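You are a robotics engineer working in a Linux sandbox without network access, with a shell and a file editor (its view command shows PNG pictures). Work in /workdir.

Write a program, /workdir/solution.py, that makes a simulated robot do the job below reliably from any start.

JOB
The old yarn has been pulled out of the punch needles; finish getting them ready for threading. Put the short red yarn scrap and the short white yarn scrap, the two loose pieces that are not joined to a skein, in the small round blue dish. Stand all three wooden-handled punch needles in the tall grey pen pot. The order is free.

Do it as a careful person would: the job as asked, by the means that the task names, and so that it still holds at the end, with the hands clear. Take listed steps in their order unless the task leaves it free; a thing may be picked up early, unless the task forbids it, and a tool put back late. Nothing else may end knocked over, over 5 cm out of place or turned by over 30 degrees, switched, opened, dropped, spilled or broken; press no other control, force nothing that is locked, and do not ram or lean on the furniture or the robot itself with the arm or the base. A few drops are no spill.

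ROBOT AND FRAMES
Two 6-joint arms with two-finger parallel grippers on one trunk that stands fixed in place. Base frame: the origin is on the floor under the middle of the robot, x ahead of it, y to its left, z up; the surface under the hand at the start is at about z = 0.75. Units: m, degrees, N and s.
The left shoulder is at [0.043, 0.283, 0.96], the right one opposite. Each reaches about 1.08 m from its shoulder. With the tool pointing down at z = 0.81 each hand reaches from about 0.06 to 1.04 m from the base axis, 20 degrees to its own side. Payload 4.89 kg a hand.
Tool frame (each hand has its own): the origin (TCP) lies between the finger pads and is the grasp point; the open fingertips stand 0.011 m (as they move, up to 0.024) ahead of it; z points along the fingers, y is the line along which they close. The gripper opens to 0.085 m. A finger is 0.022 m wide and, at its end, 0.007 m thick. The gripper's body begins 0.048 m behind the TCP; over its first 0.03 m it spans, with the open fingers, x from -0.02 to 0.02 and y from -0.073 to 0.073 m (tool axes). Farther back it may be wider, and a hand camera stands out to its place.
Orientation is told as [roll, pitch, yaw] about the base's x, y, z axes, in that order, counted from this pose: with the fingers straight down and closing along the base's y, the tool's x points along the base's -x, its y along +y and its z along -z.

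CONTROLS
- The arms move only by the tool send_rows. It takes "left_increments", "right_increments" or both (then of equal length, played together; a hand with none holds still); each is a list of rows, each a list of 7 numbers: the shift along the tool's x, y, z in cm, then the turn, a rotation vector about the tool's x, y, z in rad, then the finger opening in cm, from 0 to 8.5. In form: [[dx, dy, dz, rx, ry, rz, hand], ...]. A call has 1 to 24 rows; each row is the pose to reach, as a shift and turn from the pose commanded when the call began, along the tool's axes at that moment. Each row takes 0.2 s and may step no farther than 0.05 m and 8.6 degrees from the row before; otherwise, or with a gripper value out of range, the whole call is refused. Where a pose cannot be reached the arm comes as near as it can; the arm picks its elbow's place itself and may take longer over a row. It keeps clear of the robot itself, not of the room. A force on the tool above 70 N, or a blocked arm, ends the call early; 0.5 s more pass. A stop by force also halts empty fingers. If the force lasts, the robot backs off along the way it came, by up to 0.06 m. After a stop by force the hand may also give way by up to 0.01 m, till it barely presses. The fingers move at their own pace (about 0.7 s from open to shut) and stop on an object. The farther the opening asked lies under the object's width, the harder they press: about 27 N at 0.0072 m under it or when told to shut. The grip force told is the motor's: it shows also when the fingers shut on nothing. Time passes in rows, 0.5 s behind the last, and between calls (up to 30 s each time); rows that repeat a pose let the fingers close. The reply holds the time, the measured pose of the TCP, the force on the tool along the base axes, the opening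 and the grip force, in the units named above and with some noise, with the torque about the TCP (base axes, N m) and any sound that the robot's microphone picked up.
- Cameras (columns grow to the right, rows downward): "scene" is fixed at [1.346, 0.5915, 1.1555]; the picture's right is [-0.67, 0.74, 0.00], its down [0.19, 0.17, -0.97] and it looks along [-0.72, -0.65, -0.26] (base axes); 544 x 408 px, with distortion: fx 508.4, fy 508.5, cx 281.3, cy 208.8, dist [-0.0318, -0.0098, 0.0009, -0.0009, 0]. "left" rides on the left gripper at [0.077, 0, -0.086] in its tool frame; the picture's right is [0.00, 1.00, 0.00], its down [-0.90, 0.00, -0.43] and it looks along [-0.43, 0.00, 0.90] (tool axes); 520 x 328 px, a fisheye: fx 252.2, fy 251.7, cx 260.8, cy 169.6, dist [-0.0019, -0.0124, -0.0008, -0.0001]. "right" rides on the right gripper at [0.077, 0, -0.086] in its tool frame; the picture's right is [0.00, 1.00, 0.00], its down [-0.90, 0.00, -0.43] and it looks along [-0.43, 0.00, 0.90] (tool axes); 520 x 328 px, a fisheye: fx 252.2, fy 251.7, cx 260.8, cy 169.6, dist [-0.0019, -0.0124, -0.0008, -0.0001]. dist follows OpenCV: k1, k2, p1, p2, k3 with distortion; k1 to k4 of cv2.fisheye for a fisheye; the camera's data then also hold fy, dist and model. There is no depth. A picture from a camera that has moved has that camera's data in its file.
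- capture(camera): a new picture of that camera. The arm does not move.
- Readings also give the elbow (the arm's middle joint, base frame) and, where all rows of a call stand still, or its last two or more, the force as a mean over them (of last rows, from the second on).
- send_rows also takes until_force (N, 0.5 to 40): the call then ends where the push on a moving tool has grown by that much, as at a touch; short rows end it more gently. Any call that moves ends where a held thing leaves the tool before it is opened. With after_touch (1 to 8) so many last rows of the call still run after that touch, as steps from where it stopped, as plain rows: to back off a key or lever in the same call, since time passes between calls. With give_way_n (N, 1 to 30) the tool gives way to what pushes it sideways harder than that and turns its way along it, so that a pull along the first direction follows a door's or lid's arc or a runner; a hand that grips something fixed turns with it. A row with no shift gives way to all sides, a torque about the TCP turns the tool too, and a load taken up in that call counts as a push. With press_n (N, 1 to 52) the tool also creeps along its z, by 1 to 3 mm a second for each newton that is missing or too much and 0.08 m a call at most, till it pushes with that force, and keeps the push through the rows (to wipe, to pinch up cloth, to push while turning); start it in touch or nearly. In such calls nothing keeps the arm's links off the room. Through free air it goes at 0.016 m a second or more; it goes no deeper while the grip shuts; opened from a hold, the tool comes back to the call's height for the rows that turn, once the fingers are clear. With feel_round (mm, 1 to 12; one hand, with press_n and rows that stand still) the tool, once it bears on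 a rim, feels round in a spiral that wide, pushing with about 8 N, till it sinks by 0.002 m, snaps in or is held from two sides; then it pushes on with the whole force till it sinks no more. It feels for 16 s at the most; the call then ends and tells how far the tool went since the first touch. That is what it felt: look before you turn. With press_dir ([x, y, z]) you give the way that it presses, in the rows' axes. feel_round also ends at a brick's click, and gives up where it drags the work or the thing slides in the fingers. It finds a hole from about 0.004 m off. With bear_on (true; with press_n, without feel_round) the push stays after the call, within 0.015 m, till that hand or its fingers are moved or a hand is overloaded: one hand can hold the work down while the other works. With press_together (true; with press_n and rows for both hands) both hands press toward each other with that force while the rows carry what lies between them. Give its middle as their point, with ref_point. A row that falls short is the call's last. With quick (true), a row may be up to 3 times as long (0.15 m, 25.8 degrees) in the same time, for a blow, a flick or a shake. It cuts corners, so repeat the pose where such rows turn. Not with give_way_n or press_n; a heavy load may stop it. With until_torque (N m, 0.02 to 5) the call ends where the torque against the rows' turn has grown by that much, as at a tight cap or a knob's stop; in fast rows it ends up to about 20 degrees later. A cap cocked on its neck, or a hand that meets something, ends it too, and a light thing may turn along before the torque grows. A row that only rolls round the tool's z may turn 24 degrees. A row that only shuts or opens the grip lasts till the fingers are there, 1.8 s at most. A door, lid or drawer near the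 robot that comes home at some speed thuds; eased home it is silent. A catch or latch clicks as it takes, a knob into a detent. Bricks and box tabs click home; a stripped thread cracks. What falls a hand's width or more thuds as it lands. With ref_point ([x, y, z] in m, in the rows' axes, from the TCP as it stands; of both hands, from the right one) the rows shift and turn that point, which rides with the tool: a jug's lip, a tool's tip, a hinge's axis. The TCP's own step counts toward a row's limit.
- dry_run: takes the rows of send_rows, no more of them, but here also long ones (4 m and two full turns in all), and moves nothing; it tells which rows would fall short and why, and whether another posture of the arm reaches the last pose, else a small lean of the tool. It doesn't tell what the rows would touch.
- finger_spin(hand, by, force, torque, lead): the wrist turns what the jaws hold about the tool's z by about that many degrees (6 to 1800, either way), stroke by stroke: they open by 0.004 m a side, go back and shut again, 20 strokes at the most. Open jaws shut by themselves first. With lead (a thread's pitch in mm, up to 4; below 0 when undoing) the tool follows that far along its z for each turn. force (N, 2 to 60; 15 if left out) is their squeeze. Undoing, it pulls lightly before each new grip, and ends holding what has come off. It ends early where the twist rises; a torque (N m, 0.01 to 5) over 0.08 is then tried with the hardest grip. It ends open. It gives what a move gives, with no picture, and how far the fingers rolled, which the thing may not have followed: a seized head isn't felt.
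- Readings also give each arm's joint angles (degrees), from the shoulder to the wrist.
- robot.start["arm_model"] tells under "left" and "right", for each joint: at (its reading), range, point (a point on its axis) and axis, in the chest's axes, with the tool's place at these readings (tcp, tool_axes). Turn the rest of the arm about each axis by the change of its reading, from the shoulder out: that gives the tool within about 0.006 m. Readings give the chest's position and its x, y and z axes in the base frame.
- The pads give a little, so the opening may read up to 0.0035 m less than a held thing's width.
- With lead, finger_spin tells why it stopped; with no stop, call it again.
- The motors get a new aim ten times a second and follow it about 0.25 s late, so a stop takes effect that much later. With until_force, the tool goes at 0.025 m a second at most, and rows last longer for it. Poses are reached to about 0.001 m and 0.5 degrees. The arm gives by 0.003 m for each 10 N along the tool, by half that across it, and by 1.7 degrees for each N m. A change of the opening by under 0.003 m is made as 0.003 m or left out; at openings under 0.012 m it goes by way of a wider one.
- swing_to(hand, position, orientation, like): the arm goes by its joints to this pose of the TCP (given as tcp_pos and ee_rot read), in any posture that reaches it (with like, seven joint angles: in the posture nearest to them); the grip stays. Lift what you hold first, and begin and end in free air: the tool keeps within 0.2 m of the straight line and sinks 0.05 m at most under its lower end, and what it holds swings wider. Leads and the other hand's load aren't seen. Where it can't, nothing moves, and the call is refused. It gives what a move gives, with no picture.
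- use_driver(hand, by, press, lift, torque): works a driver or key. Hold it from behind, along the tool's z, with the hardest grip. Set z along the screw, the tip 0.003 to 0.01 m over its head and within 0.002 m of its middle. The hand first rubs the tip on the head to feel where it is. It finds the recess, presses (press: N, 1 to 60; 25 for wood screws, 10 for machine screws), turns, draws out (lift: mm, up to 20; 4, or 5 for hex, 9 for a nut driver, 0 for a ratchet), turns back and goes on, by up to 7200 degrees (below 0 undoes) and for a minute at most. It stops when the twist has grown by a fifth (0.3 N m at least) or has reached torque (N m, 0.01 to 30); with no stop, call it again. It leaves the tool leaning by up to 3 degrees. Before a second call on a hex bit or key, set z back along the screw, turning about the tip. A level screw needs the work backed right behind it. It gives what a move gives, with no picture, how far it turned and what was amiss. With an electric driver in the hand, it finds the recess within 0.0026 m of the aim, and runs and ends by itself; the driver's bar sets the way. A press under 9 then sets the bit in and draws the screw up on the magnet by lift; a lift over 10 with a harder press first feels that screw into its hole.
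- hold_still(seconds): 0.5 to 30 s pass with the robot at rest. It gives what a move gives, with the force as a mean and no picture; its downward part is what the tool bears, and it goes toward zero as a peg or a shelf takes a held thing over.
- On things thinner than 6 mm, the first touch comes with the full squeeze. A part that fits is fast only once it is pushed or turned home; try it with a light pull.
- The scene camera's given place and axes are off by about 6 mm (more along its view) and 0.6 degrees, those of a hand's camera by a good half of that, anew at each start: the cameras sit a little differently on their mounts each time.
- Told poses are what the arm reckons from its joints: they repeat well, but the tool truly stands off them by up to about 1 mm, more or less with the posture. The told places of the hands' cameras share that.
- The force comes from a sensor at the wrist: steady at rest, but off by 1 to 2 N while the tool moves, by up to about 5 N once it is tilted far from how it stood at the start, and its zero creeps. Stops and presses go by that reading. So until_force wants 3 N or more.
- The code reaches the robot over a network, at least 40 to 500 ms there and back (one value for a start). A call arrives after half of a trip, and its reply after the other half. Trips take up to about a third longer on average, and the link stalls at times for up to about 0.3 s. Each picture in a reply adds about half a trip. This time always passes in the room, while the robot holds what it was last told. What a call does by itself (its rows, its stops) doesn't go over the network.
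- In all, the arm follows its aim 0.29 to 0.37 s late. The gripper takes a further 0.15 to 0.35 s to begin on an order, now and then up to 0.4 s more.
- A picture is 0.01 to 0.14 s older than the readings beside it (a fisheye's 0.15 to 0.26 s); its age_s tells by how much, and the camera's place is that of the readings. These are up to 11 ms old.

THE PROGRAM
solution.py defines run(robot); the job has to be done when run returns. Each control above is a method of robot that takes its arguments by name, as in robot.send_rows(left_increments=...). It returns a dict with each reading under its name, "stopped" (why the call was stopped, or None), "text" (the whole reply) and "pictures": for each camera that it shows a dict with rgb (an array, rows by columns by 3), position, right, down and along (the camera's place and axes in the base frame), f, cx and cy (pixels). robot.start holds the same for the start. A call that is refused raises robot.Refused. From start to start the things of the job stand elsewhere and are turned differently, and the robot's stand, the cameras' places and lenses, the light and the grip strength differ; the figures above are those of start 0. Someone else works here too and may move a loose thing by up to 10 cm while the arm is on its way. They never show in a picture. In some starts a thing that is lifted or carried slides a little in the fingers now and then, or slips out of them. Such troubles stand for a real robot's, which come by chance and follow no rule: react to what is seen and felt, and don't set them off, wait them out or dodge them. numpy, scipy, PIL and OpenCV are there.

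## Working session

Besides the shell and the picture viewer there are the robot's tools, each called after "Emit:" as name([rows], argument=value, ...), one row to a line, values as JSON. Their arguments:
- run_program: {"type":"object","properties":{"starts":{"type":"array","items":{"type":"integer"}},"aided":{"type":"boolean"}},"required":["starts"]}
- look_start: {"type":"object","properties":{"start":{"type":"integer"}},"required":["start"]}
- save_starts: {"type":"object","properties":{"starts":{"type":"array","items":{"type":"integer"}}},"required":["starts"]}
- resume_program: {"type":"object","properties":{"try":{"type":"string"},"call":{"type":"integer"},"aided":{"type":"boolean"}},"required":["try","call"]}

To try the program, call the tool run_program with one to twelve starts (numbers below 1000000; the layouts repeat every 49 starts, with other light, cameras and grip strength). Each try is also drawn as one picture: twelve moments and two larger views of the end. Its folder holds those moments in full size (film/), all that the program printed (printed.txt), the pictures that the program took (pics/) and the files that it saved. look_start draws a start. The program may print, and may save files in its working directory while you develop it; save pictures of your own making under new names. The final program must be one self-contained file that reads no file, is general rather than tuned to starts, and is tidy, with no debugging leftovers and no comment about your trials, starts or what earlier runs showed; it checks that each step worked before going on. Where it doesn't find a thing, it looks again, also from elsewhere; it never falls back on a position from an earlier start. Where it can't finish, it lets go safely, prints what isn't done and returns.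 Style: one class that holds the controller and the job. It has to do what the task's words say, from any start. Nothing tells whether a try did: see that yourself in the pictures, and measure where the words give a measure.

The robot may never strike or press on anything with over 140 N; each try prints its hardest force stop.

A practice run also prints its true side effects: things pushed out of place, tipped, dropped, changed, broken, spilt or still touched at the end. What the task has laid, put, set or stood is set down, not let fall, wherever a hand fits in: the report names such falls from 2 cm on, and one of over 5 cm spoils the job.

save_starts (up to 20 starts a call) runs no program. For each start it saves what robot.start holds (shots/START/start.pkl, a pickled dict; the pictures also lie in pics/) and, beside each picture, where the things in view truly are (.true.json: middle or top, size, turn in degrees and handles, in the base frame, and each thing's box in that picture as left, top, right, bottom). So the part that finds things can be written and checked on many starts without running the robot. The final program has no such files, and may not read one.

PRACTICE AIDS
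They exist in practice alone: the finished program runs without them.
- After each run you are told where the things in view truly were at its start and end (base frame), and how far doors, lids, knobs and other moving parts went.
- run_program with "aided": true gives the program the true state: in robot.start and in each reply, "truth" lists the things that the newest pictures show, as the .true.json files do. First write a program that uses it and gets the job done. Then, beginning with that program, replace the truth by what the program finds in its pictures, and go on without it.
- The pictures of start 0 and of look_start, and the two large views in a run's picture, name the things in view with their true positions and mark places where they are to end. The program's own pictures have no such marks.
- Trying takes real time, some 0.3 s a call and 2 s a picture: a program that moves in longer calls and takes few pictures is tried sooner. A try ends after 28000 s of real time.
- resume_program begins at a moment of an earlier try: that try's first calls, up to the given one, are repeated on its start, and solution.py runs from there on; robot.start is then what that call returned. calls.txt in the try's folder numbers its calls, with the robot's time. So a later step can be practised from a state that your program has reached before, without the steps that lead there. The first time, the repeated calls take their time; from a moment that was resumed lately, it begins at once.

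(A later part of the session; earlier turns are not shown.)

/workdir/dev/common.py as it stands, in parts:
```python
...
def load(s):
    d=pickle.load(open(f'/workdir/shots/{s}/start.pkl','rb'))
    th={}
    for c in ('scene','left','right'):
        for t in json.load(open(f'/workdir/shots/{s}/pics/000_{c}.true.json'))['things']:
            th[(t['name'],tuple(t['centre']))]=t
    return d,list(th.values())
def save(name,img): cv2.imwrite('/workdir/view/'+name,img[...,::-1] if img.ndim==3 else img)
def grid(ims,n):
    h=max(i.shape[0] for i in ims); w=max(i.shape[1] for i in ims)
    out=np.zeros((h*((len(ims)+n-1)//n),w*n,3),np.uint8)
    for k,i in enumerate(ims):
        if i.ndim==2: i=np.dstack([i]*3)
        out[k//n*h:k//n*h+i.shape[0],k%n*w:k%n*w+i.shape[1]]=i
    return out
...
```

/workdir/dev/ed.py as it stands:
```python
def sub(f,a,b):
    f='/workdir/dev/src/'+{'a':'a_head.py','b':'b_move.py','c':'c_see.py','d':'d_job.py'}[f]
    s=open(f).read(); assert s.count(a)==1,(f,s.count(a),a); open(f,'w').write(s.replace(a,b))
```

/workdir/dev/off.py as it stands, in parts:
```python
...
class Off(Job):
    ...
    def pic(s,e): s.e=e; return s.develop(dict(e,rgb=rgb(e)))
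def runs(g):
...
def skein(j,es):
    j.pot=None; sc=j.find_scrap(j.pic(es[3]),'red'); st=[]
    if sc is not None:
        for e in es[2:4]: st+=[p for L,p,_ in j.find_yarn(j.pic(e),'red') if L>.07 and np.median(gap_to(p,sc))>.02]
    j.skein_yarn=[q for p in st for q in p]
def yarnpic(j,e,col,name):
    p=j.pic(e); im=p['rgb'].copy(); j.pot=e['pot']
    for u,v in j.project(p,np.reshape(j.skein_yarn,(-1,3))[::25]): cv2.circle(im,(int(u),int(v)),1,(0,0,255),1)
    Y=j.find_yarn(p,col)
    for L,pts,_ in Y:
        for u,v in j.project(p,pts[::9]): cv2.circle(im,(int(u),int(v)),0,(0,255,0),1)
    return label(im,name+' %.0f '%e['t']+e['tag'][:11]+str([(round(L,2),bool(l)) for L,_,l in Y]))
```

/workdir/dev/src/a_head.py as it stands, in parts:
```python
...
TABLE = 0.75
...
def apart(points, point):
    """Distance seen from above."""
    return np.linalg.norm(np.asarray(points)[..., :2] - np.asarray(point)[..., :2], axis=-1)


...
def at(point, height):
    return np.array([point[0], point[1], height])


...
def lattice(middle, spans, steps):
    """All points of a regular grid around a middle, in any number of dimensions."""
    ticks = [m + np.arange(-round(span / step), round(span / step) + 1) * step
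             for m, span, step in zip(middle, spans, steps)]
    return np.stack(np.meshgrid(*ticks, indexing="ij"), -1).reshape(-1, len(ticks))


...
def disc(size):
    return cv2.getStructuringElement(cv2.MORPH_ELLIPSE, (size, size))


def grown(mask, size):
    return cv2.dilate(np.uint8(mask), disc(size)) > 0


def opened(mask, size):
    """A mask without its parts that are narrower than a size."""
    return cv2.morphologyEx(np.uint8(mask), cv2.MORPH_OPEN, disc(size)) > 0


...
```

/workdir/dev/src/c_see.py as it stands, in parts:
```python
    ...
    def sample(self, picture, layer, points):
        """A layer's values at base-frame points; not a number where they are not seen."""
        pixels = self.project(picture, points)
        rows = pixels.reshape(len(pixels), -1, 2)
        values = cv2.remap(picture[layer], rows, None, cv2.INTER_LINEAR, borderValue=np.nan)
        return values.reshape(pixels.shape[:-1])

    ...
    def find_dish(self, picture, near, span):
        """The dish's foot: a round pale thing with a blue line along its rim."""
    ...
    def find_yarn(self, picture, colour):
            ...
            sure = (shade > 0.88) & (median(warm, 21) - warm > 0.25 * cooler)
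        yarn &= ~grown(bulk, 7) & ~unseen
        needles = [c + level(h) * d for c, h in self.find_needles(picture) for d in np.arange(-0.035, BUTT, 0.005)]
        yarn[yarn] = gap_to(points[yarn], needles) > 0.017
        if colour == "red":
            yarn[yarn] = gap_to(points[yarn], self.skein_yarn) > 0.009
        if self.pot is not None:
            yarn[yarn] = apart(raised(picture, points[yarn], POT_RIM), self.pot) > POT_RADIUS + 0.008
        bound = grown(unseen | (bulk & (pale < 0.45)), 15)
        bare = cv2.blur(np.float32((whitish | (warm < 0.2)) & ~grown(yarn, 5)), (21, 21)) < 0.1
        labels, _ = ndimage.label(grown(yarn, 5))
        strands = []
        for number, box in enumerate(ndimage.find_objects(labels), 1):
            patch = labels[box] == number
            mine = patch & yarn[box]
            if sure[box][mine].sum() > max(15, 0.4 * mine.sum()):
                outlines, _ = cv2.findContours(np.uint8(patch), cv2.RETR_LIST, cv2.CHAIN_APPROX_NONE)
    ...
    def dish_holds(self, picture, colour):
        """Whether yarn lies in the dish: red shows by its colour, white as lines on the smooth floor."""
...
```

Emit:
run_program(starts=[403,408,414,400,415,416,417,418], aided=true)

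```text
start 403: the program ran to its end; ended at 478 s after 203 calls; force stops 0; side effects: none; picture: runs/023_start403/film.png
truly, at the start (base frame, m): white yarn scrap middle [0.492, -0.051, 0.753]; dish for yarn ends middle [0.713, -0.047, 0.773], turned 46.0 degrees; red yarn scrap middle [0.502, 0.066, 0.753]; punch needle middle [0.901, -0.067, 0.764], turned 171.0 degrees; pen pot middle [1.034, 0.083, 0.799], turned 135.0 degrees; punch needle middle [0.899, -0.036, 0.764], turned 168.0 degrees; punch needle middle [0.892, -0.001, 0.764], turned 170.0 degrees; yarn skein middle [0.664, 0.35, 0.79], turned 90.0 degrees; yarn skein middle [0.789, 0.38, 0.79], turned 90.0 degrees; red yarn middle [0.695, 0.161, 0.753]; embroidery frame middle [0.895, -0.38, 0.787], turned 90.0 degrees
truly, at the end (base frame, m): white yarn scrap middle [0.713, -0.055, 0.761]; dish for yarn ends middle [0.713, -0.047, 0.773], turned 46.0 degrees; red yarn scrap middle [0.715, -0.041, 0.763]; punch needle middle [1.024, 0.066, 0.819], turned 168.0 degrees; pen pot middle [1.033, 0.083, 0.799], turned 135.0 degrees; punch needle middle [1.033, 0.103, 0.821], turned 166.0 degrees; punch needle middle [1.025, 0.085, 0.813], turned 169.0 degrees; yarn skein middle [0.664, 0.35, 0.79], turned 90.0 degrees; red yarn middle [0.695, 0.161, 0.753]
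truly, parts that move: phone holder's jaw slides from 0 (shut) to 20 (open) mm: -0 at the start, -0 to -0 on the way, -0 at the end
t 48.1 DROP white 7 9 [ 0.6442 -0.0468  0.99  ]
Trying again: left the tool
t 55.9 tuck -175.23202258116441
t 89.8 tuck -23.92956783093
t 122.0 tuck 159.8076700473136
t 180.0 DROP red 7 10 [ 0.6274 -0.0124  0.99  ]
Trying again: left the tool
t 360.4 [('heard', 'thud')]
t 362.4 DROP needle 27 28 [0.9045 0.0291 1.0208]
Trying again: left the tool
MOVED punch needle [0.901, -0.067, 0.764] [0.981, 0.022, 0.764] 171.0 -7.0 t 370.7 42 inspect_pot/stand_needle
t 376.5 straighten [1.01   0.0185 0.7648] 173.33333333333334
MOVED punch needle [0.981, 0.022, 0.764] [0.483, 0.044, 0.764] -7.0 176.0 t 420.1 47 inspect_pot/stand_needle
Done: scraps in the dish, needles in the pen pot.

start 408: the program ran to its end; ended at 467 s after 187 calls; force stops 0; side effects: none; picture: runs/023_start408/film.png
truly, at the start (base frame, m): white yarn scrap middle [0.442, -0.051, 0.753]; dish for yarn ends middle [0.679, -0.001, 0.773], turned -32.0 degrees; red yarn scrap middle [0.452, 0.066, 0.753]; punch needle middle [0.851, -0.067, 0.764], turned 171.0 degrees; pen pot middle [0.819, 0.122, 0.799], turned -61.0 degrees; punch needle middle [0.849, -0.036, 0.764], turned 168.0 degrees; punch needle middle [0.842, -0.001, 0.764], turned 170.0 degrees; red yarn middle [0.645, 0.161, 0.753]; yarn skein middle [0.614, 0.35, 0.79], turned 90.0 degrees; yarn skein middle [0.739, 0.38, 0.79], turned 90.0 degrees
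truly, at the end (base frame, m): white yarn scrap middle [0.678, -0.001, 0.762]; dish for yarn ends middle [0.679, -0.001, 0.773], turned -32.0 degrees; red yarn scrap middle [0.616, 0.039, 0.753]; punch needle middle [0.811, 0.103, 0.819], turned 170.0 degrees; pen pot middle [0.818, 0.122, 0.799], turned -61.0 degrees; punch needle middle [0.815, 0.14, 0.818], turned 176.0 degrees; punch needle middle [0.811, 0.121, 0.809], turned -180.0 degrees; yarn skein middle [0.614, 0.35, 0.79], turned 90.0 degrees; red yarn middle [0.645, 0.161, 0.753]; yarn skein middle [0.739, 0.38, 0.79], turned 90.0 degrees
truly, parts that move: phone holder's jaw slides from 0 (shut) to 20 (open) mm: -0 at the start, -0 to -0 on the way, -0 at the end
t 53.0 DROP white 10 10 [ 0.6397 -0.0065  0.99  ]
Trying again: left the tool
t 61.8 tuck -177.7170927174087
t 128.4 DROP red 7 10 [0.5894 0.0195 0.99  ]
Trying again: left the tool
Giving up: the red scrap is not to be seen
t 223.7 DROP needle 7 28 [0.7571 0.0245 0.9049]
Trying again: left the tool
MOVED punch needle [0.842, -0.001, 0.764] [0.848, 0.016, 0.764] 170.0 -149.0 t 228.3 31 inspect_pot/stand_needle
t 241.7 straighten [0.8267 0.0025 0.7648] 30.22222222222222
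MOVED punch needle [0.848, 0.016, 0.764] [0.844, 0.023, 0.764] -149.0 -151.0 t 246.7 34 straighten_needle/straighten_needle/take_needle
Trying again: the fingers missed the needle's handle
MOVED punch needle [0.844, 0.023, 0.764] [0.849, 0.016, 0.764] -151.0 -150.0 t 267.4 36 inspect_pot/stand_needle
Trying again: the fingers missed the needle's shaft
MOVED punch needle [0.85, -0.037, 0.764] [0.87, 0.002, 0.764] 166.0 -170.0 t 289.2 39 inspect_pot/stand_needle
MOVED punch needle [0.849, 0.016, 0.764] [0.843, 0.051, 0.764] -150.0 -141.0 t 289.2 39 inspect_pot/stand_needle
Not done: the red scrap is not in the dish

start 414: the program ran to its end; ended at 416 s after 183 calls; force stops 0; side effects: none; picture: runs/023_start414/film.png
truly, at the start (base frame, m): white yarn scrap middle [0.442, -0.001, 0.753]; dish for yarn ends middle [0.609, 0.051, 0.773], turned -57.0 degrees; red yarn scrap middle [0.452, 0.116, 0.753]; punch needle middle [0.851, -0.017, 0.764], turned 171.0 degrees; pen pot middle [0.947, 0.162, 0.799], turned -69.0 degrees; punch needle middle [0.849, 0.014, 0.764], turned 168.0 degrees; punch needle middle [0.842, 0.049, 0.764], turned 170.0 degrees; embroidery frame middle [0.845, -0.33, 0.787], turned 90.0 degrees; yarn skein middle [0.614, 0.4, 0.79], turned 90.0 degrees; red yarn middle [0.645, 0.211, 0.753]
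truly, at the end (base frame, m): white yarn scrap middle [0.607, 0.051, 0.764]; dish for yarn ends middle [0.609, 0.051, 0.773], turned -57.0 degrees; red yarn scrap middle [0.544, 0.076, 0.776]; punch needle middle [0.953, 0.149, 0.813], turned 23.0 degrees; pen pot middle [0.945, 0.163, 0.799], turned -69.0 degrees; punch needle middle [0.941, 0.183, 0.821], turned 177.0 degrees; punch needle middle [0.937, 0.164, 0.812], turned 172.0 degrees; red yarn middle [0.645, 0.211, 0.753]; yarn skein middle [0.614, 0.4, 0.79], turned 90.0 degrees
truly, parts that move: phone holder's jaw slides from 0 (shut) to 20 (open) mm: -0 at the start, -0 to -0 on the way, -0 at the end
t 48.9 DROP white 8 8 [0.5692 0.0474 0.99  ]
Trying again: left the tool
t 56.8 tuck 143.72552246414548
Giving up: the white scrap is not to be seen
t 167.8 DROP red 5 7 [0.5435 0.0682 0.99  ]
Trying again: left the tool
Giving up: the red scrap is not to be seen
t 250.4 [('heard', 'thud')]
t 252.4 DROP needle 2 29 [0.7788 0.0628 0.895 ]
Trying again: left the tool
MOVED punch needle [0.842, 0.049, 0.764] [0.854, 0.051, 0.764] 170.0 179.0 t 255.8 43 inspect_pot/stand_needle
t 384.1 refit [ 1.1111 -0.6667 -4.      0.6819  0.3052]
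Not done: the white scrap is not in the dish; the red scrap is not in the dish

start 400: the program ran to its end; ended at 481 s after 178 calls; force stops 0; side effects: none; picture: runs/023_start400/film.png
truly, at the start (base frame, m): white yarn scrap middle [0.392, -0.001, 0.753]; dish for yarn ends middle [0.539, 0.082, 0.773], turned 104.0 degrees; red yarn scrap middle [0.402, 0.116, 0.753]; punch needle middle [0.801, -0.017, 0.764], turned 171.0 degrees; pen pot middle [0.958, 0.103, 0.799], turned 116.0 degrees; punch needle middle [0.799, 0.014, 0.764], turned 168.0 degrees; punch needle middle [0.792, 0.049, 0.764], turned 170.0 degrees; yarn skein middle [0.564, 0.4, 0.79], turned 90.0 degrees; red yarn middle [0.595, 0.211, 0.753]; yarn skein middle [0.689, 0.43, 0.79], turned 90.0 degrees
truly, at the end (base frame, m): white yarn scrap middle [0.543, 0.081, 0.762]; dish for yarn ends middle [0.539, 0.082, 0.773], turned 104.0 degrees; red yarn scrap middle [0.539, 0.091, 0.763]; punch needle middle [0.947, 0.092, 0.818], turned 171.0 degrees; pen pot middle [0.955, 0.11, 0.799], turned 113.0 degrees; punch needle middle [0.954, 0.129, 0.82], turned 171.0 degrees; punch needle middle [0.947, 0.112, 0.812], turned 174.0 degrees; red yarn middle [0.595, 0.211, 0.753]; yarn skein middle [0.564, 0.4, 0.79], turned 90.0 degrees; yarn skein middle [0.689, 0.43, 0.79], turned 90.0 degrees
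truly, parts that move: phone holder's jaw slides from 0 (shut) to 20 (open) mm: -0 at the start, -0 to -0 on the way, -0 at the end
t 54.0 DROP white 6 7 [0.5025 0.0786 0.99  ]
Trying again: left the tool
t 62.0 tuck -170.19399470889272
t 99.3 tuck 11.437970015082195
t 166.7 DROP red 6 6 [0.5003 0.0878 0.99  ]
Trying again: left the tool
t 174.9 tuck 121.38366786818365
t 242.8 refit [ 0.8889 -0.4444 -3.2222  0.7529  0.4307]
t 349.6 [('heard', 'thud')]
t 351.9 DROP needle 23 28 [0.8146 0.0443 0.9901]
Trying again: left the tool
MOVED punch needle [0.801, -0.017, 0.764] [0.9, 0.03, 0.764] 171.0 -46.0 t 360.6 35 inspect_pot/stand_needle
t 367.7 straighten [0.9224 0.0105 0.7648] 135.11111111111111
MOVED punch needle [0.9, 0.03, 0.764] [0.476, -0.082, 0.764] -46.0 170.0 t 412.7 40 inspect_pot/stand_needle
MOVED pen pot [0.957, 0.106, 0.799] [0.955, 0.11, 0.799] 116.0 113.0 t 457.0 45 insert_needle/stand_needle
Done: scraps in the dish, needles in the pen pot.

start 415: the program ran to its end; ended at 398 s after 170 calls; force stops 0; side effects: none; picture: runs/023_start415/film.png
truly, at the start (base frame, m): white yarn scrap middle [0.392, -0.001, 0.753]; dish for yarn ends middle [0.605, 0.008, 0.773], turned -38.0 degrees; red yarn scrap middle [0.402, 0.116, 0.753]; punch needle middle [0.801, -0.017, 0.764], turned 171.0 degrees; pen pot middle [0.851, 0.204, 0.799], turned 148.0 degrees; punch needle middle [0.799, 0.014, 0.764], turned 168.0 degrees; punch needle middle [0.792, 0.049, 0.764], turned 170.0 degrees; yarn skein middle [0.564, 0.4, 0.79], turned 90.0 degrees; red yarn middle [0.595, 0.211, 0.753]; phone holder's jaw middle [0.969, 0.251, 1.034], slid to -0.0 (shut 0.0, open 0.02); yarn skein middle [0.689, 0.43, 0.79], turned 90.0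 degrees
truly, at the end (base frame, m): white yarn scrap middle [0.604, 0.009, 0.763]; dish for yarn ends middle [0.605, 0.008, 0.773], turned -38.0 degrees; red yarn scrap middle [0.599, 0.006, 0.768]; punch needle middle [0.842, 0.187, 0.818], turned -176.0 degrees; pen pot middle [0.85, 0.205, 0.799], turned 147.0 degrees; punch needle middle [0.846, 0.224, 0.82], turned 176.0 degrees; punch needle middle [0.842, 0.205, 0.812], turned 178.0 degrees; red yarn middle [0.595, 0.211, 0.753]; yarn skein middle [0.564, 0.4, 0.79], turned 90.0 degrees; yarn skein middle [0.689, 0.43, 0.79], turned 90.0 degrees
truly, parts that move: phone holder's jaw slides from 0 (shut) to 20 (open) mm: -0 at the start, -0 to -0 on the way, -0 at the end
t 46.6 DROP white 7 9 [0.5371 0.0049 0.99  ]
Trying again: left the tool
t 54.1 tuck -168.46684227597257
t 88.7 tuck 172.59450734461475
t 148.6 DROP red 5 9 [0.4895 0.0599 0.99  ]
Trying again: left the tool
t 333.4 DROP needle 9 28 [0.7299 0.0403 0.9141]
Trying again: left the tool
MOVED punch needle [0.801, -0.017, 0.764] [0.8, 0.122, 0.764] 171.0 -142.0 t 338.0 39 inspect_pot/stand_needle
Done: scraps in the dish, needles in the pen pot.

start 416: the program ran to its end; ended at 412 s after 187 calls; force stops 0; side effects: none; picture: runs/023_start416/film.png
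truly, at the start (base frame, m): white yarn scrap middle [0.442, -0.101, 0.753]; dish for yarn ends middle [0.675, -0.1, 0.773], turned -81.0 degrees; red yarn scrap middle [0.452, 0.016, 0.753]; punch needle middle [0.851, -0.117, 0.764], turned 171.0 degrees; pen pot middle [1.002, -0.037, 0.799], turned 161.0 degrees; punch needle middle [0.849, -0.086, 0.764], turned 168.0 degrees; punch needle middle [0.842, -0.051, 0.764], turned 170.0 degrees; embroidery frame middle [0.845, -0.429, 0.787], turned 90.0 degrees; yarn skein middle [0.614, 0.3, 0.79], turned 90.0 degrees; red yarn middle [0.645, 0.111, 0.753]
truly, at the end (base frame, m): white yarn scrap middle [0.677, -0.102, 0.763]; dish for yarn ends middle [0.675, -0.1, 0.773], turned -81.0 degrees; red yarn scrap middle [0.683, -0.091, 0.776]; punch needle middle [0.991, -0.052, 0.818], turned 170.0 degrees; pen pot middle [1.002, -0.036, 0.799], turned 161.0 degrees; punch needle middle [0.995, -0.034, 0.808], turned 163.0 degrees; punch needle middle [1.003, -0.019, 0.823], turned -157.0 degrees; yarn skein middle [0.614, 0.3, 0.79], turned 90.0 degrees; red yarn middle [0.645, 0.111, 0.753]; yarn skein middle [0.739, 0.33, 0.79], turned 90.0 degrees
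truly, parts that move: phone holder's jaw slides from 0 (shut) to 20 (open) mm: -0 at the start, -0 to -0 on the way, -0 at the end
t 57.0 DROP white 7 10 [ 0.5832 -0.1021  0.99  ]
Trying again: left the tool
t 137.1 DROP red 9 10 [ 0.6366 -0.093   0.99  ]
Trying again: left the tool
t 145.3 tuck 173.21202412093393
t 252.4 refit [ 2.4444 -0.4444 -3.3333  0.6291  0.3447]
t 298.2 [('heard', 'thud')]
t 300.0 DROP needle 24 27 [ 0.861  -0.078   1.0038]
Trying again: left the tool
MOVED punch needle [0.851, -0.117, 0.764] [0.902, -0.146, 0.764] 171.0 -44.0 t 308.2 42 inspect_pot/stand_needle
t 313.6 straighten [ 0.9243 -0.1656  0.7648] 137.11111111111111
MOVED punch needle [0.902, -0.146, 0.764] [0.474, -0.181, 0.764] -44.0 160.0 t 353.8 47 inspect_pot/stand_needle
t 380.5 refit [ 1.5556 -0.8889 -4.8889  0.4958  0.2547]
Done: scraps in the dish, needles in the pen pot.

start 417: the program ran to its end; ended at 381 s after 173 calls; force stops 0; side effects: none; picture: runs/023_start417/film.png
truly, at the start (base frame, m): white yarn scrap middle [0.442, -0.101, 0.753]; dish for yarn ends middle [0.638, -0.09, 0.773], turned -30.0 degrees; red yarn scrap middle [0.452, 0.016, 0.753]; punch needle middle [0.851, -0.117, 0.764], turned 171.0 degrees; pen pot middle [0.903, 0.103, 0.799], turned -152.0 degrees; punch needle middle [0.849, -0.086, 0.764], turned 168.0 degrees; punch needle middle [0.842, -0.051, 0.764], turned 170.0 degrees; yarn skein middle [0.614, 0.3, 0.79], turned 90.0 degrees; red yarn middle [0.645, 0.111, 0.753]; embroidery frame middle [0.845, -0.429, 0.787], turned 90.0 degrees; yarn skein middle [0.739, 0.33, 0.79], turned 90.0 degrees
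truly, at the end (base frame, m): white yarn scrap middle [0.632, -0.087, 0.76]; dish for yarn ends middle [0.638, -0.09, 0.773], turned -30.0 degrees; red yarn scrap middle [0.635, -0.082, 0.762]; punch needle middle [0.894, 0.087, 0.82], turned 170.0 degrees; pen pot middle [0.902, 0.105, 0.799], turned -153.0 degrees; punch needle middle [0.899, 0.124, 0.82], turned 171.0 degrees; punch needle middle [0.894, 0.106, 0.812], turned 177.0 degrees; yarn skein middle [0.614, 0.3, 0.79], turned 90.0 degrees; red yarn middle [0.645, 0.111, 0.753]; yarn skein middle [0.739, 0.33, 0.79], turned 90.0 degrees
truly, parts that move: phone holder's jaw slides from 0 (shut) to 20 (open) mm: -0 at the start, -0 to -0 on the way, -0 at the end
t 61.7 DROP white 5 8 [ 0.5404 -0.0935  0.99  ]
Trying again: left the tool
t 140.5 DROP red 5 9 [ 0.5299 -0.0375  0.9898]
Trying again: left the tool
t 217.7 [('heard', 'thud')]
t 219.7 DROP needle 2 28 [ 0.7771 -0.0354  0.893 ]
Trying again: left the tool
MOVED punch needle [0.842, -0.051, 0.764] [0.858, -0.042, 0.764] 170.0 174.0 t 223.4 33 inspect_pot/stand_needle
t 347.8 refit [ 1.7778  0.2222 -3.5556  0.7205  0.3278]
Done: scraps in the dish, needles in the pen pot.

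start 418: the program ran to its end; ended at 549 s after 209 calls; force stops 0; side effects: none; picture: runs/023_start418/film.png
truly, at the start (base frame, m): white yarn scrap middle [0.492, -0.101, 0.753]; dish for yarn ends middle [0.666, -0.079, 0.773], turned 132.0 degrees; red yarn scrap middle [0.502, 0.016, 0.753]; punch needle middle [0.901, -0.117, 0.764], turned 171.0 degrees; pen pot middle [1.02, 0.053, 0.799], turned 176.0 degrees; punch needle middle [0.899, -0.086, 0.764], turned 168.0 degrees; punch needle middle [0.892, -0.051, 0.764], turned 170.0 degrees; yarn skein middle [0.664, 0.3, 0.79], turned 90.0 degrees; red yarn middle [0.695, 0.111, 0.753]
truly, at the end (base frame, m): white yarn scrap middle [0.665, -0.083, 0.761]; dish for yarn ends middle [0.666, -0.079, 0.773], turned 132.0 degrees; red yarn scrap middle [0.672, -0.073, 0.763]; punch needle middle [1.011, 0.037, 0.818], turned 174.0 degrees; pen pot middle [1.019, 0.055, 0.799], turned 175.0 degrees; punch needle middle [1.018, 0.075, 0.82], turned 169.0 degrees; punch needle middle [1.011, 0.057, 0.813], turned 174.0 degrees; yarn skein middle [0.664, 0.3, 0.79], turned 90.0 degrees; red yarn middle [0.695, 0.111, 0.753]; yarn skein middle [0.789, 0.33, 0.79], turned 90.0 degrees
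truly, parts that move: phone holder's jaw slides from 0 (shut) to 20 (open) mm: -0 at the start, -0 to -0 on the way, -0 at the end
t 71.6 DROP white 6 8 [ 0.6011 -0.0831  0.99  ]
Trying again: left the tool
t 152.9 DROP red 5 8 [ 0.5808 -0.0403  0.99  ]
Trying again: left the tool
t 357.2 [('heard', 'thud')]
t 359.6 DROP needle 9 27 [ 0.8506 -0.07    0.9159]
Trying again: left the tool
MOVED punch needle [0.901, -0.117, 0.764] [0.94, -0.078, 0.764] 171.0 -132.0 t 364.3 44 inspect_pot/stand_needle
t 371.5 straighten [ 0.9214 -0.0983  0.7648] 48.22222222222222
MOVED punch needle [0.94, -0.078, 0.764] [0.479, 0.021, 0.764] -132.0 174.0 t 417.0 49 inspect_pot/stand_needle
t 450.3 refit [4.8889 0.8889 1.     0.522  0.2025]
Trying again: the needle did not get into the pot
t 511.9 refit [ 5.1111  0.6667 -2.8889  0.6044  0.3461]
Done: scraps in the dish, needles in the pen pot.
```

```bash
cd /workdir/dev; cat > t28.py <<'E'
from off import *
ims=[]
for g,ts in(('023_start408',((134,'red'),(138,'red'),(143,'red'),(148,'red'))),('023_start414',((87,'white'),(172,'red'),(176,'red'),(180,'red'))),('023_start418',((440,'red'),(448,'red'),(500,'red'),(509,'red')))):
    for r,j,es in runs(g):
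        skein(j,es)
        for t,c in ts:
            e=[e for e in es if e['t']>t][0]; ims.append(yarnpic(j,e,c,r[9:]))
save('a.png',grid(ims,3))
L=pickle.load(open('/workdir/runs/023_start418/log.pkl','rb'))
for f,r in L:
    if 420<r['t']<470: print(f,r['t'],r['left_tcp_pos'],r['left_ee_rot'],r['left_ft_force'],r['left_gripper_width'],r['stopped'])
E
python t28.py
```

```text
move 423.2 [0.421, 0.0319, 0.9116] [0.2, 10.1, 168.0] [0.4, -0.3, 0.1] 0.0848 None
move 428.2 [0.4059, 0.0287, 0.8222] [0.2, 35.2, 174.1] [-1.0, -1.1, 0.1] 0.0241 None
move 432.2 [0.4101, 0.0281, 0.778] [0.2, 35.2, 174.1] [-1.0, -1.6, -0.3] 0.0241 None
move 434.6 [0.4101, 0.0281, 0.7779] [0.2, 35.2, 174.1] [-1.1, -1.2, -0.1] 0.0039 None
move 436.5 [0.4101, 0.0282, 0.8074] [0.2, 35.1, 174.1] [-0.6, -1.3, -1.0] 0.0039 None
move 445.8 [0.8887, 0.0054, 1.0203] [0.2, -35.8, -8.9] [-1.1, -1.4, -0.2] 0.0039 None
move 450.3 [0.9307, 0.0492, 0.9946] [-1.7, -79.9, -7.1] [-1.2, -2.5, -0.5] 0.0039 None
move 455.0 [0.958, 0.0455, 0.9616] [-1.0, -76.2, -7.7] [-1.5, -2.1, -0.3] 0.0039 stopped in row 15 (left hand): the force on the tool changed by as much as was asked; the commanded pose now lies on the row's line, as far along as the tool got
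move 458.7 [0.8653, 0.0592, 1.0132] [0.2, -78.0, -9.1] [-1.1, -1.9, -0.3] 0.0039 None
move 467.5 [0.4104, 0.0292, 0.8073] [0.1, 35.1, 173.8] [-0.7, -1.3, -0.4] 0.0039 None
```

View /workdir/view/a.png

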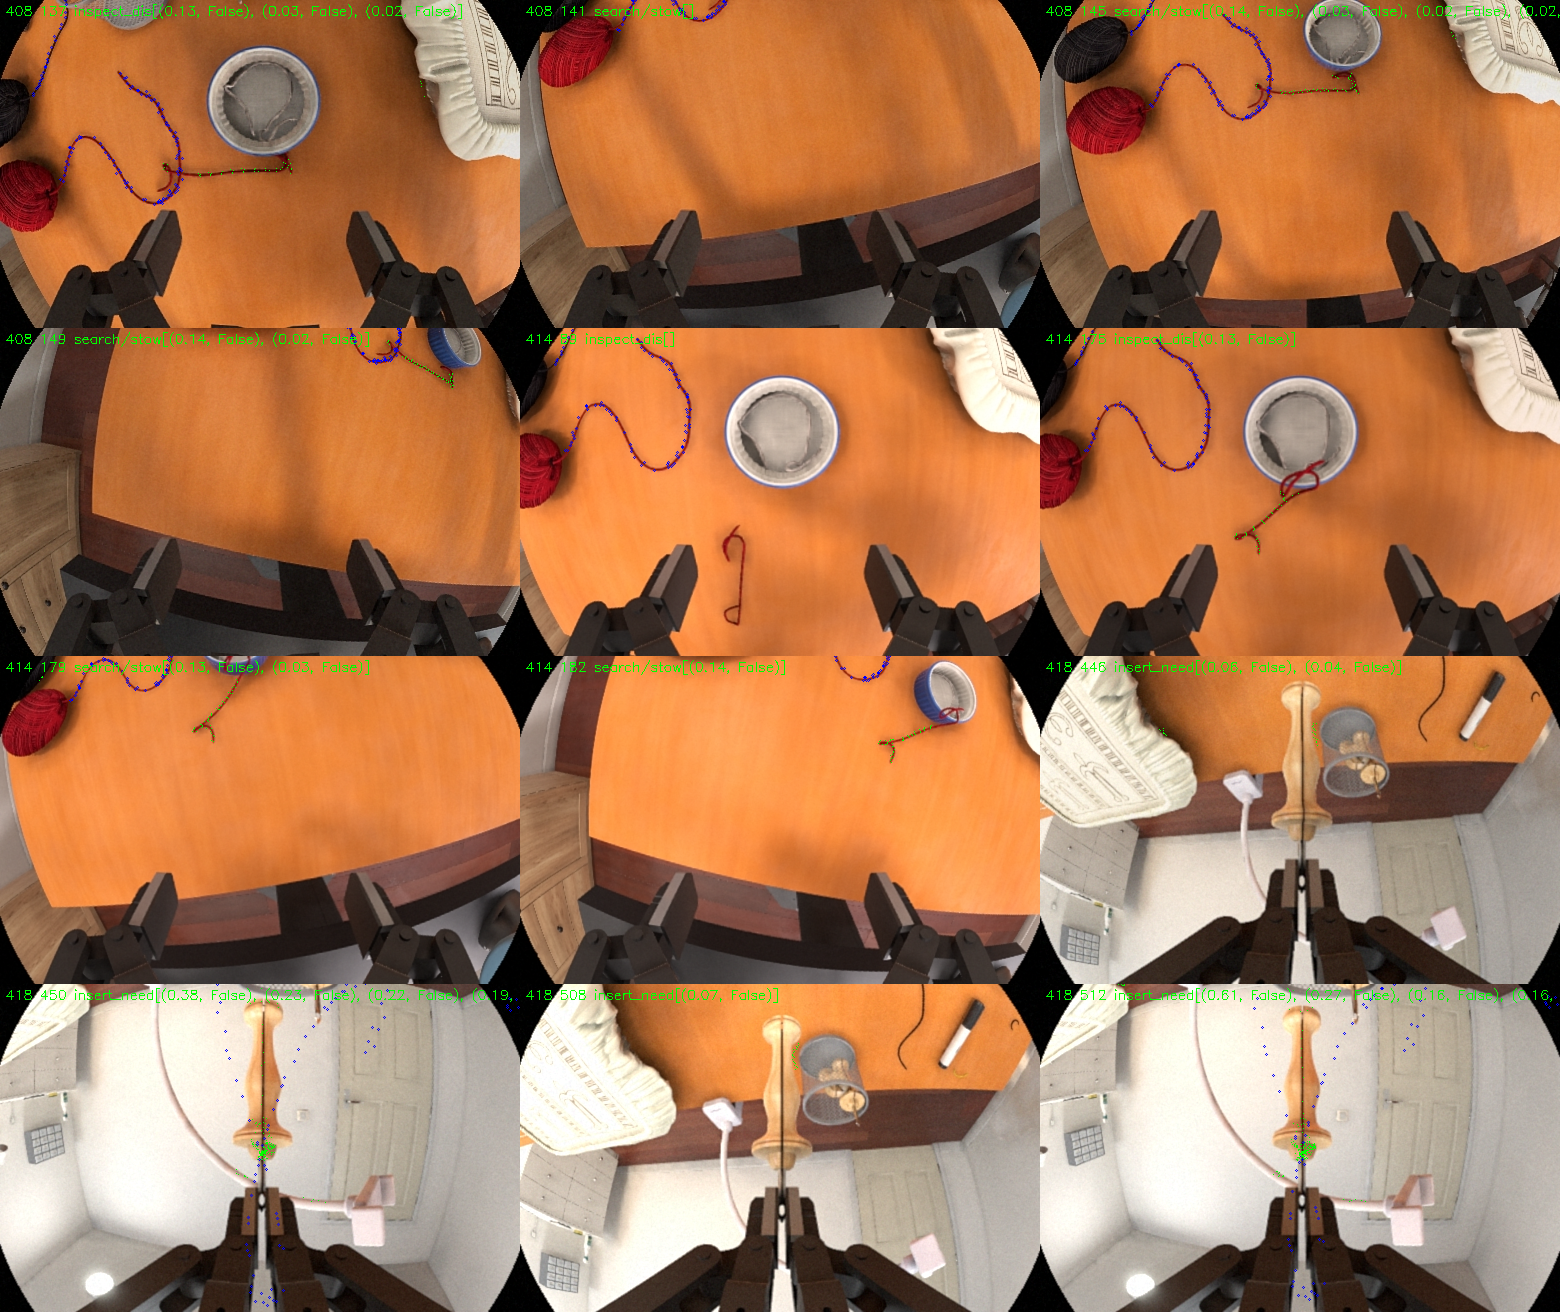

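```bash
cd /workdir/dev; python - <<'E'
from ed import *
sub('c','bound = grown(unseen | (bulk & (pale < 0.45)), 15)','bound = grown(unseen | opened(bulk & (pale < 0.45), 13), 15)')
E
cat > t30.py <<'E'
from off import *
def m(j,p):
    floor = lattice(at(j.dish, TABLE + 0.008), (0.05, 0.05, 0), (0.001, 0.001, 1)).reshape(101, 101, 3)
    L=np.log(j.sample(p,"red",floor)); out=[]
    lines = cv2.morphologyEx(L, cv2.MORPH_TOPHAT, disc(9))
    for rad,pc in((.037,98),(.037,99.3),(.034,99.3)): out.append(np.percentile(lines[apart(floor,j.dish)<rad],pc))
    return out
full=[];empty=[]
for g in('012_*','017_*','018_*','019_*','021_*','022_*','023_*'):
    for r,j,es in runs(g):
        ins=[e for e in es if e['tag'].startswith('inspect_dish')]
        for e in ins[:2]:
            p=j.pic(e); j.dish=j.find_dish(p,e['dish'],.03)
            if j.dish is not None and not j.dish_holds(p,'red'): full.append(m(j,p))
        e=[e for e in es if e['tag'].startswith('survey')][-1]; p=j.pic(e)
        if ins:
            j.dish=j.find_dish(p,ins[0]['dish'],.03)
            if j.dish is not None and apart(j.dish,p['position'])<.1: empty.append(m(j,p))
np.set_printoptions(precision=3)
print(len(full),np.percentile(full,[0,2,5,25,50],axis=0).T); print(len(empty),np.percentile(empty,[0,25,50,75,95,100],axis=0).T)
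E
python t30.py
```

```text
Traceback (most recent call last):
  File "/workdir/dev/t30.py", line 13, in <module>
    p=j.pic(e); j.dish=j.find_dish(p,e['dish'],.03)
                       ~~~~~~~~~~~^^^^^^^^^^^^^^^^^
  File "<string>", line 406, in find_dish
  File "<string>", line 75, in at
TypeError: 'NoneType' object is not subscriptable
```

```bash
cd /workdir/dev; sed -i "s/if e\['tag'\].startswith('inspect_dish')\]/if e['tag'].startswith('inspect_dish') and e['dish'] is not None]/" t30.py; python t30.py; python - <<'E'
from off import *
for g in('012_*','017_*','018_*','019_*','021_*','022_*','023_*'):
    for r,j,es in runs(g):
        if any(e['tag'].startswith('inspect_dish') and e['dish'] is None for e in es): print(r)
E
```

```text
84 [[0.019 0.027 0.054 0.106 0.156]
 [0.025 0.033 0.093 0.176 0.251]
 [0.022 0.033 0.062 0.162 0.228]]
20 [[nan nan nan nan nan nan]
 [nan nan nan nan nan nan]
 [nan nan nan nan nan nan]]
012_start122
012_start123
012_start124
017_start122
018_start26
023_start416
023_start417
023_start418
```

```bash
cd /workdir/dev; cat >> t30.py <<'E'
print(np.array(sorted(full))[:12]); print(np.array(sorted(x for x in empty if np.isfinite(x[0]))))
E
python t30.py | tail -n +7
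```

```text
[[0.019 0.025 0.022]
 [0.026 0.033 0.032]
 [0.027 0.033 0.033]
 [0.028 0.034 0.033]
 [0.053 0.105 0.059]
 [0.059 0.091 0.078]
 [0.082 0.13  0.121]
 [0.083 0.129 0.128]
 [0.083 0.146 0.121]
 [0.084 0.119 0.115]
 [0.086 0.134 0.088]
 [0.09  0.183 0.174]]
[[0.019 0.074 0.018]
 [0.022 0.081 0.02 ]
 [0.042 0.158 0.021]
 [0.083 0.141 0.035]
 [0.132 0.312 0.026]
 [0.138 0.296 0.023]
 [0.146 0.198 0.051]
 [0.154 0.192 0.139]
 [0.157 0.288 0.025]
 [0.159 0.186 0.145]
 [0.163 0.272 0.164]
 [0.181 0.272 0.028]
 [0.193 0.32  0.021]
 [0.218 0.352 0.065]
 [0.242 0.299 0.082]
 [0.255 0.324 0.185]
 [0.26  0.359 0.041]
 [0.27  0.341 0.084]]
```

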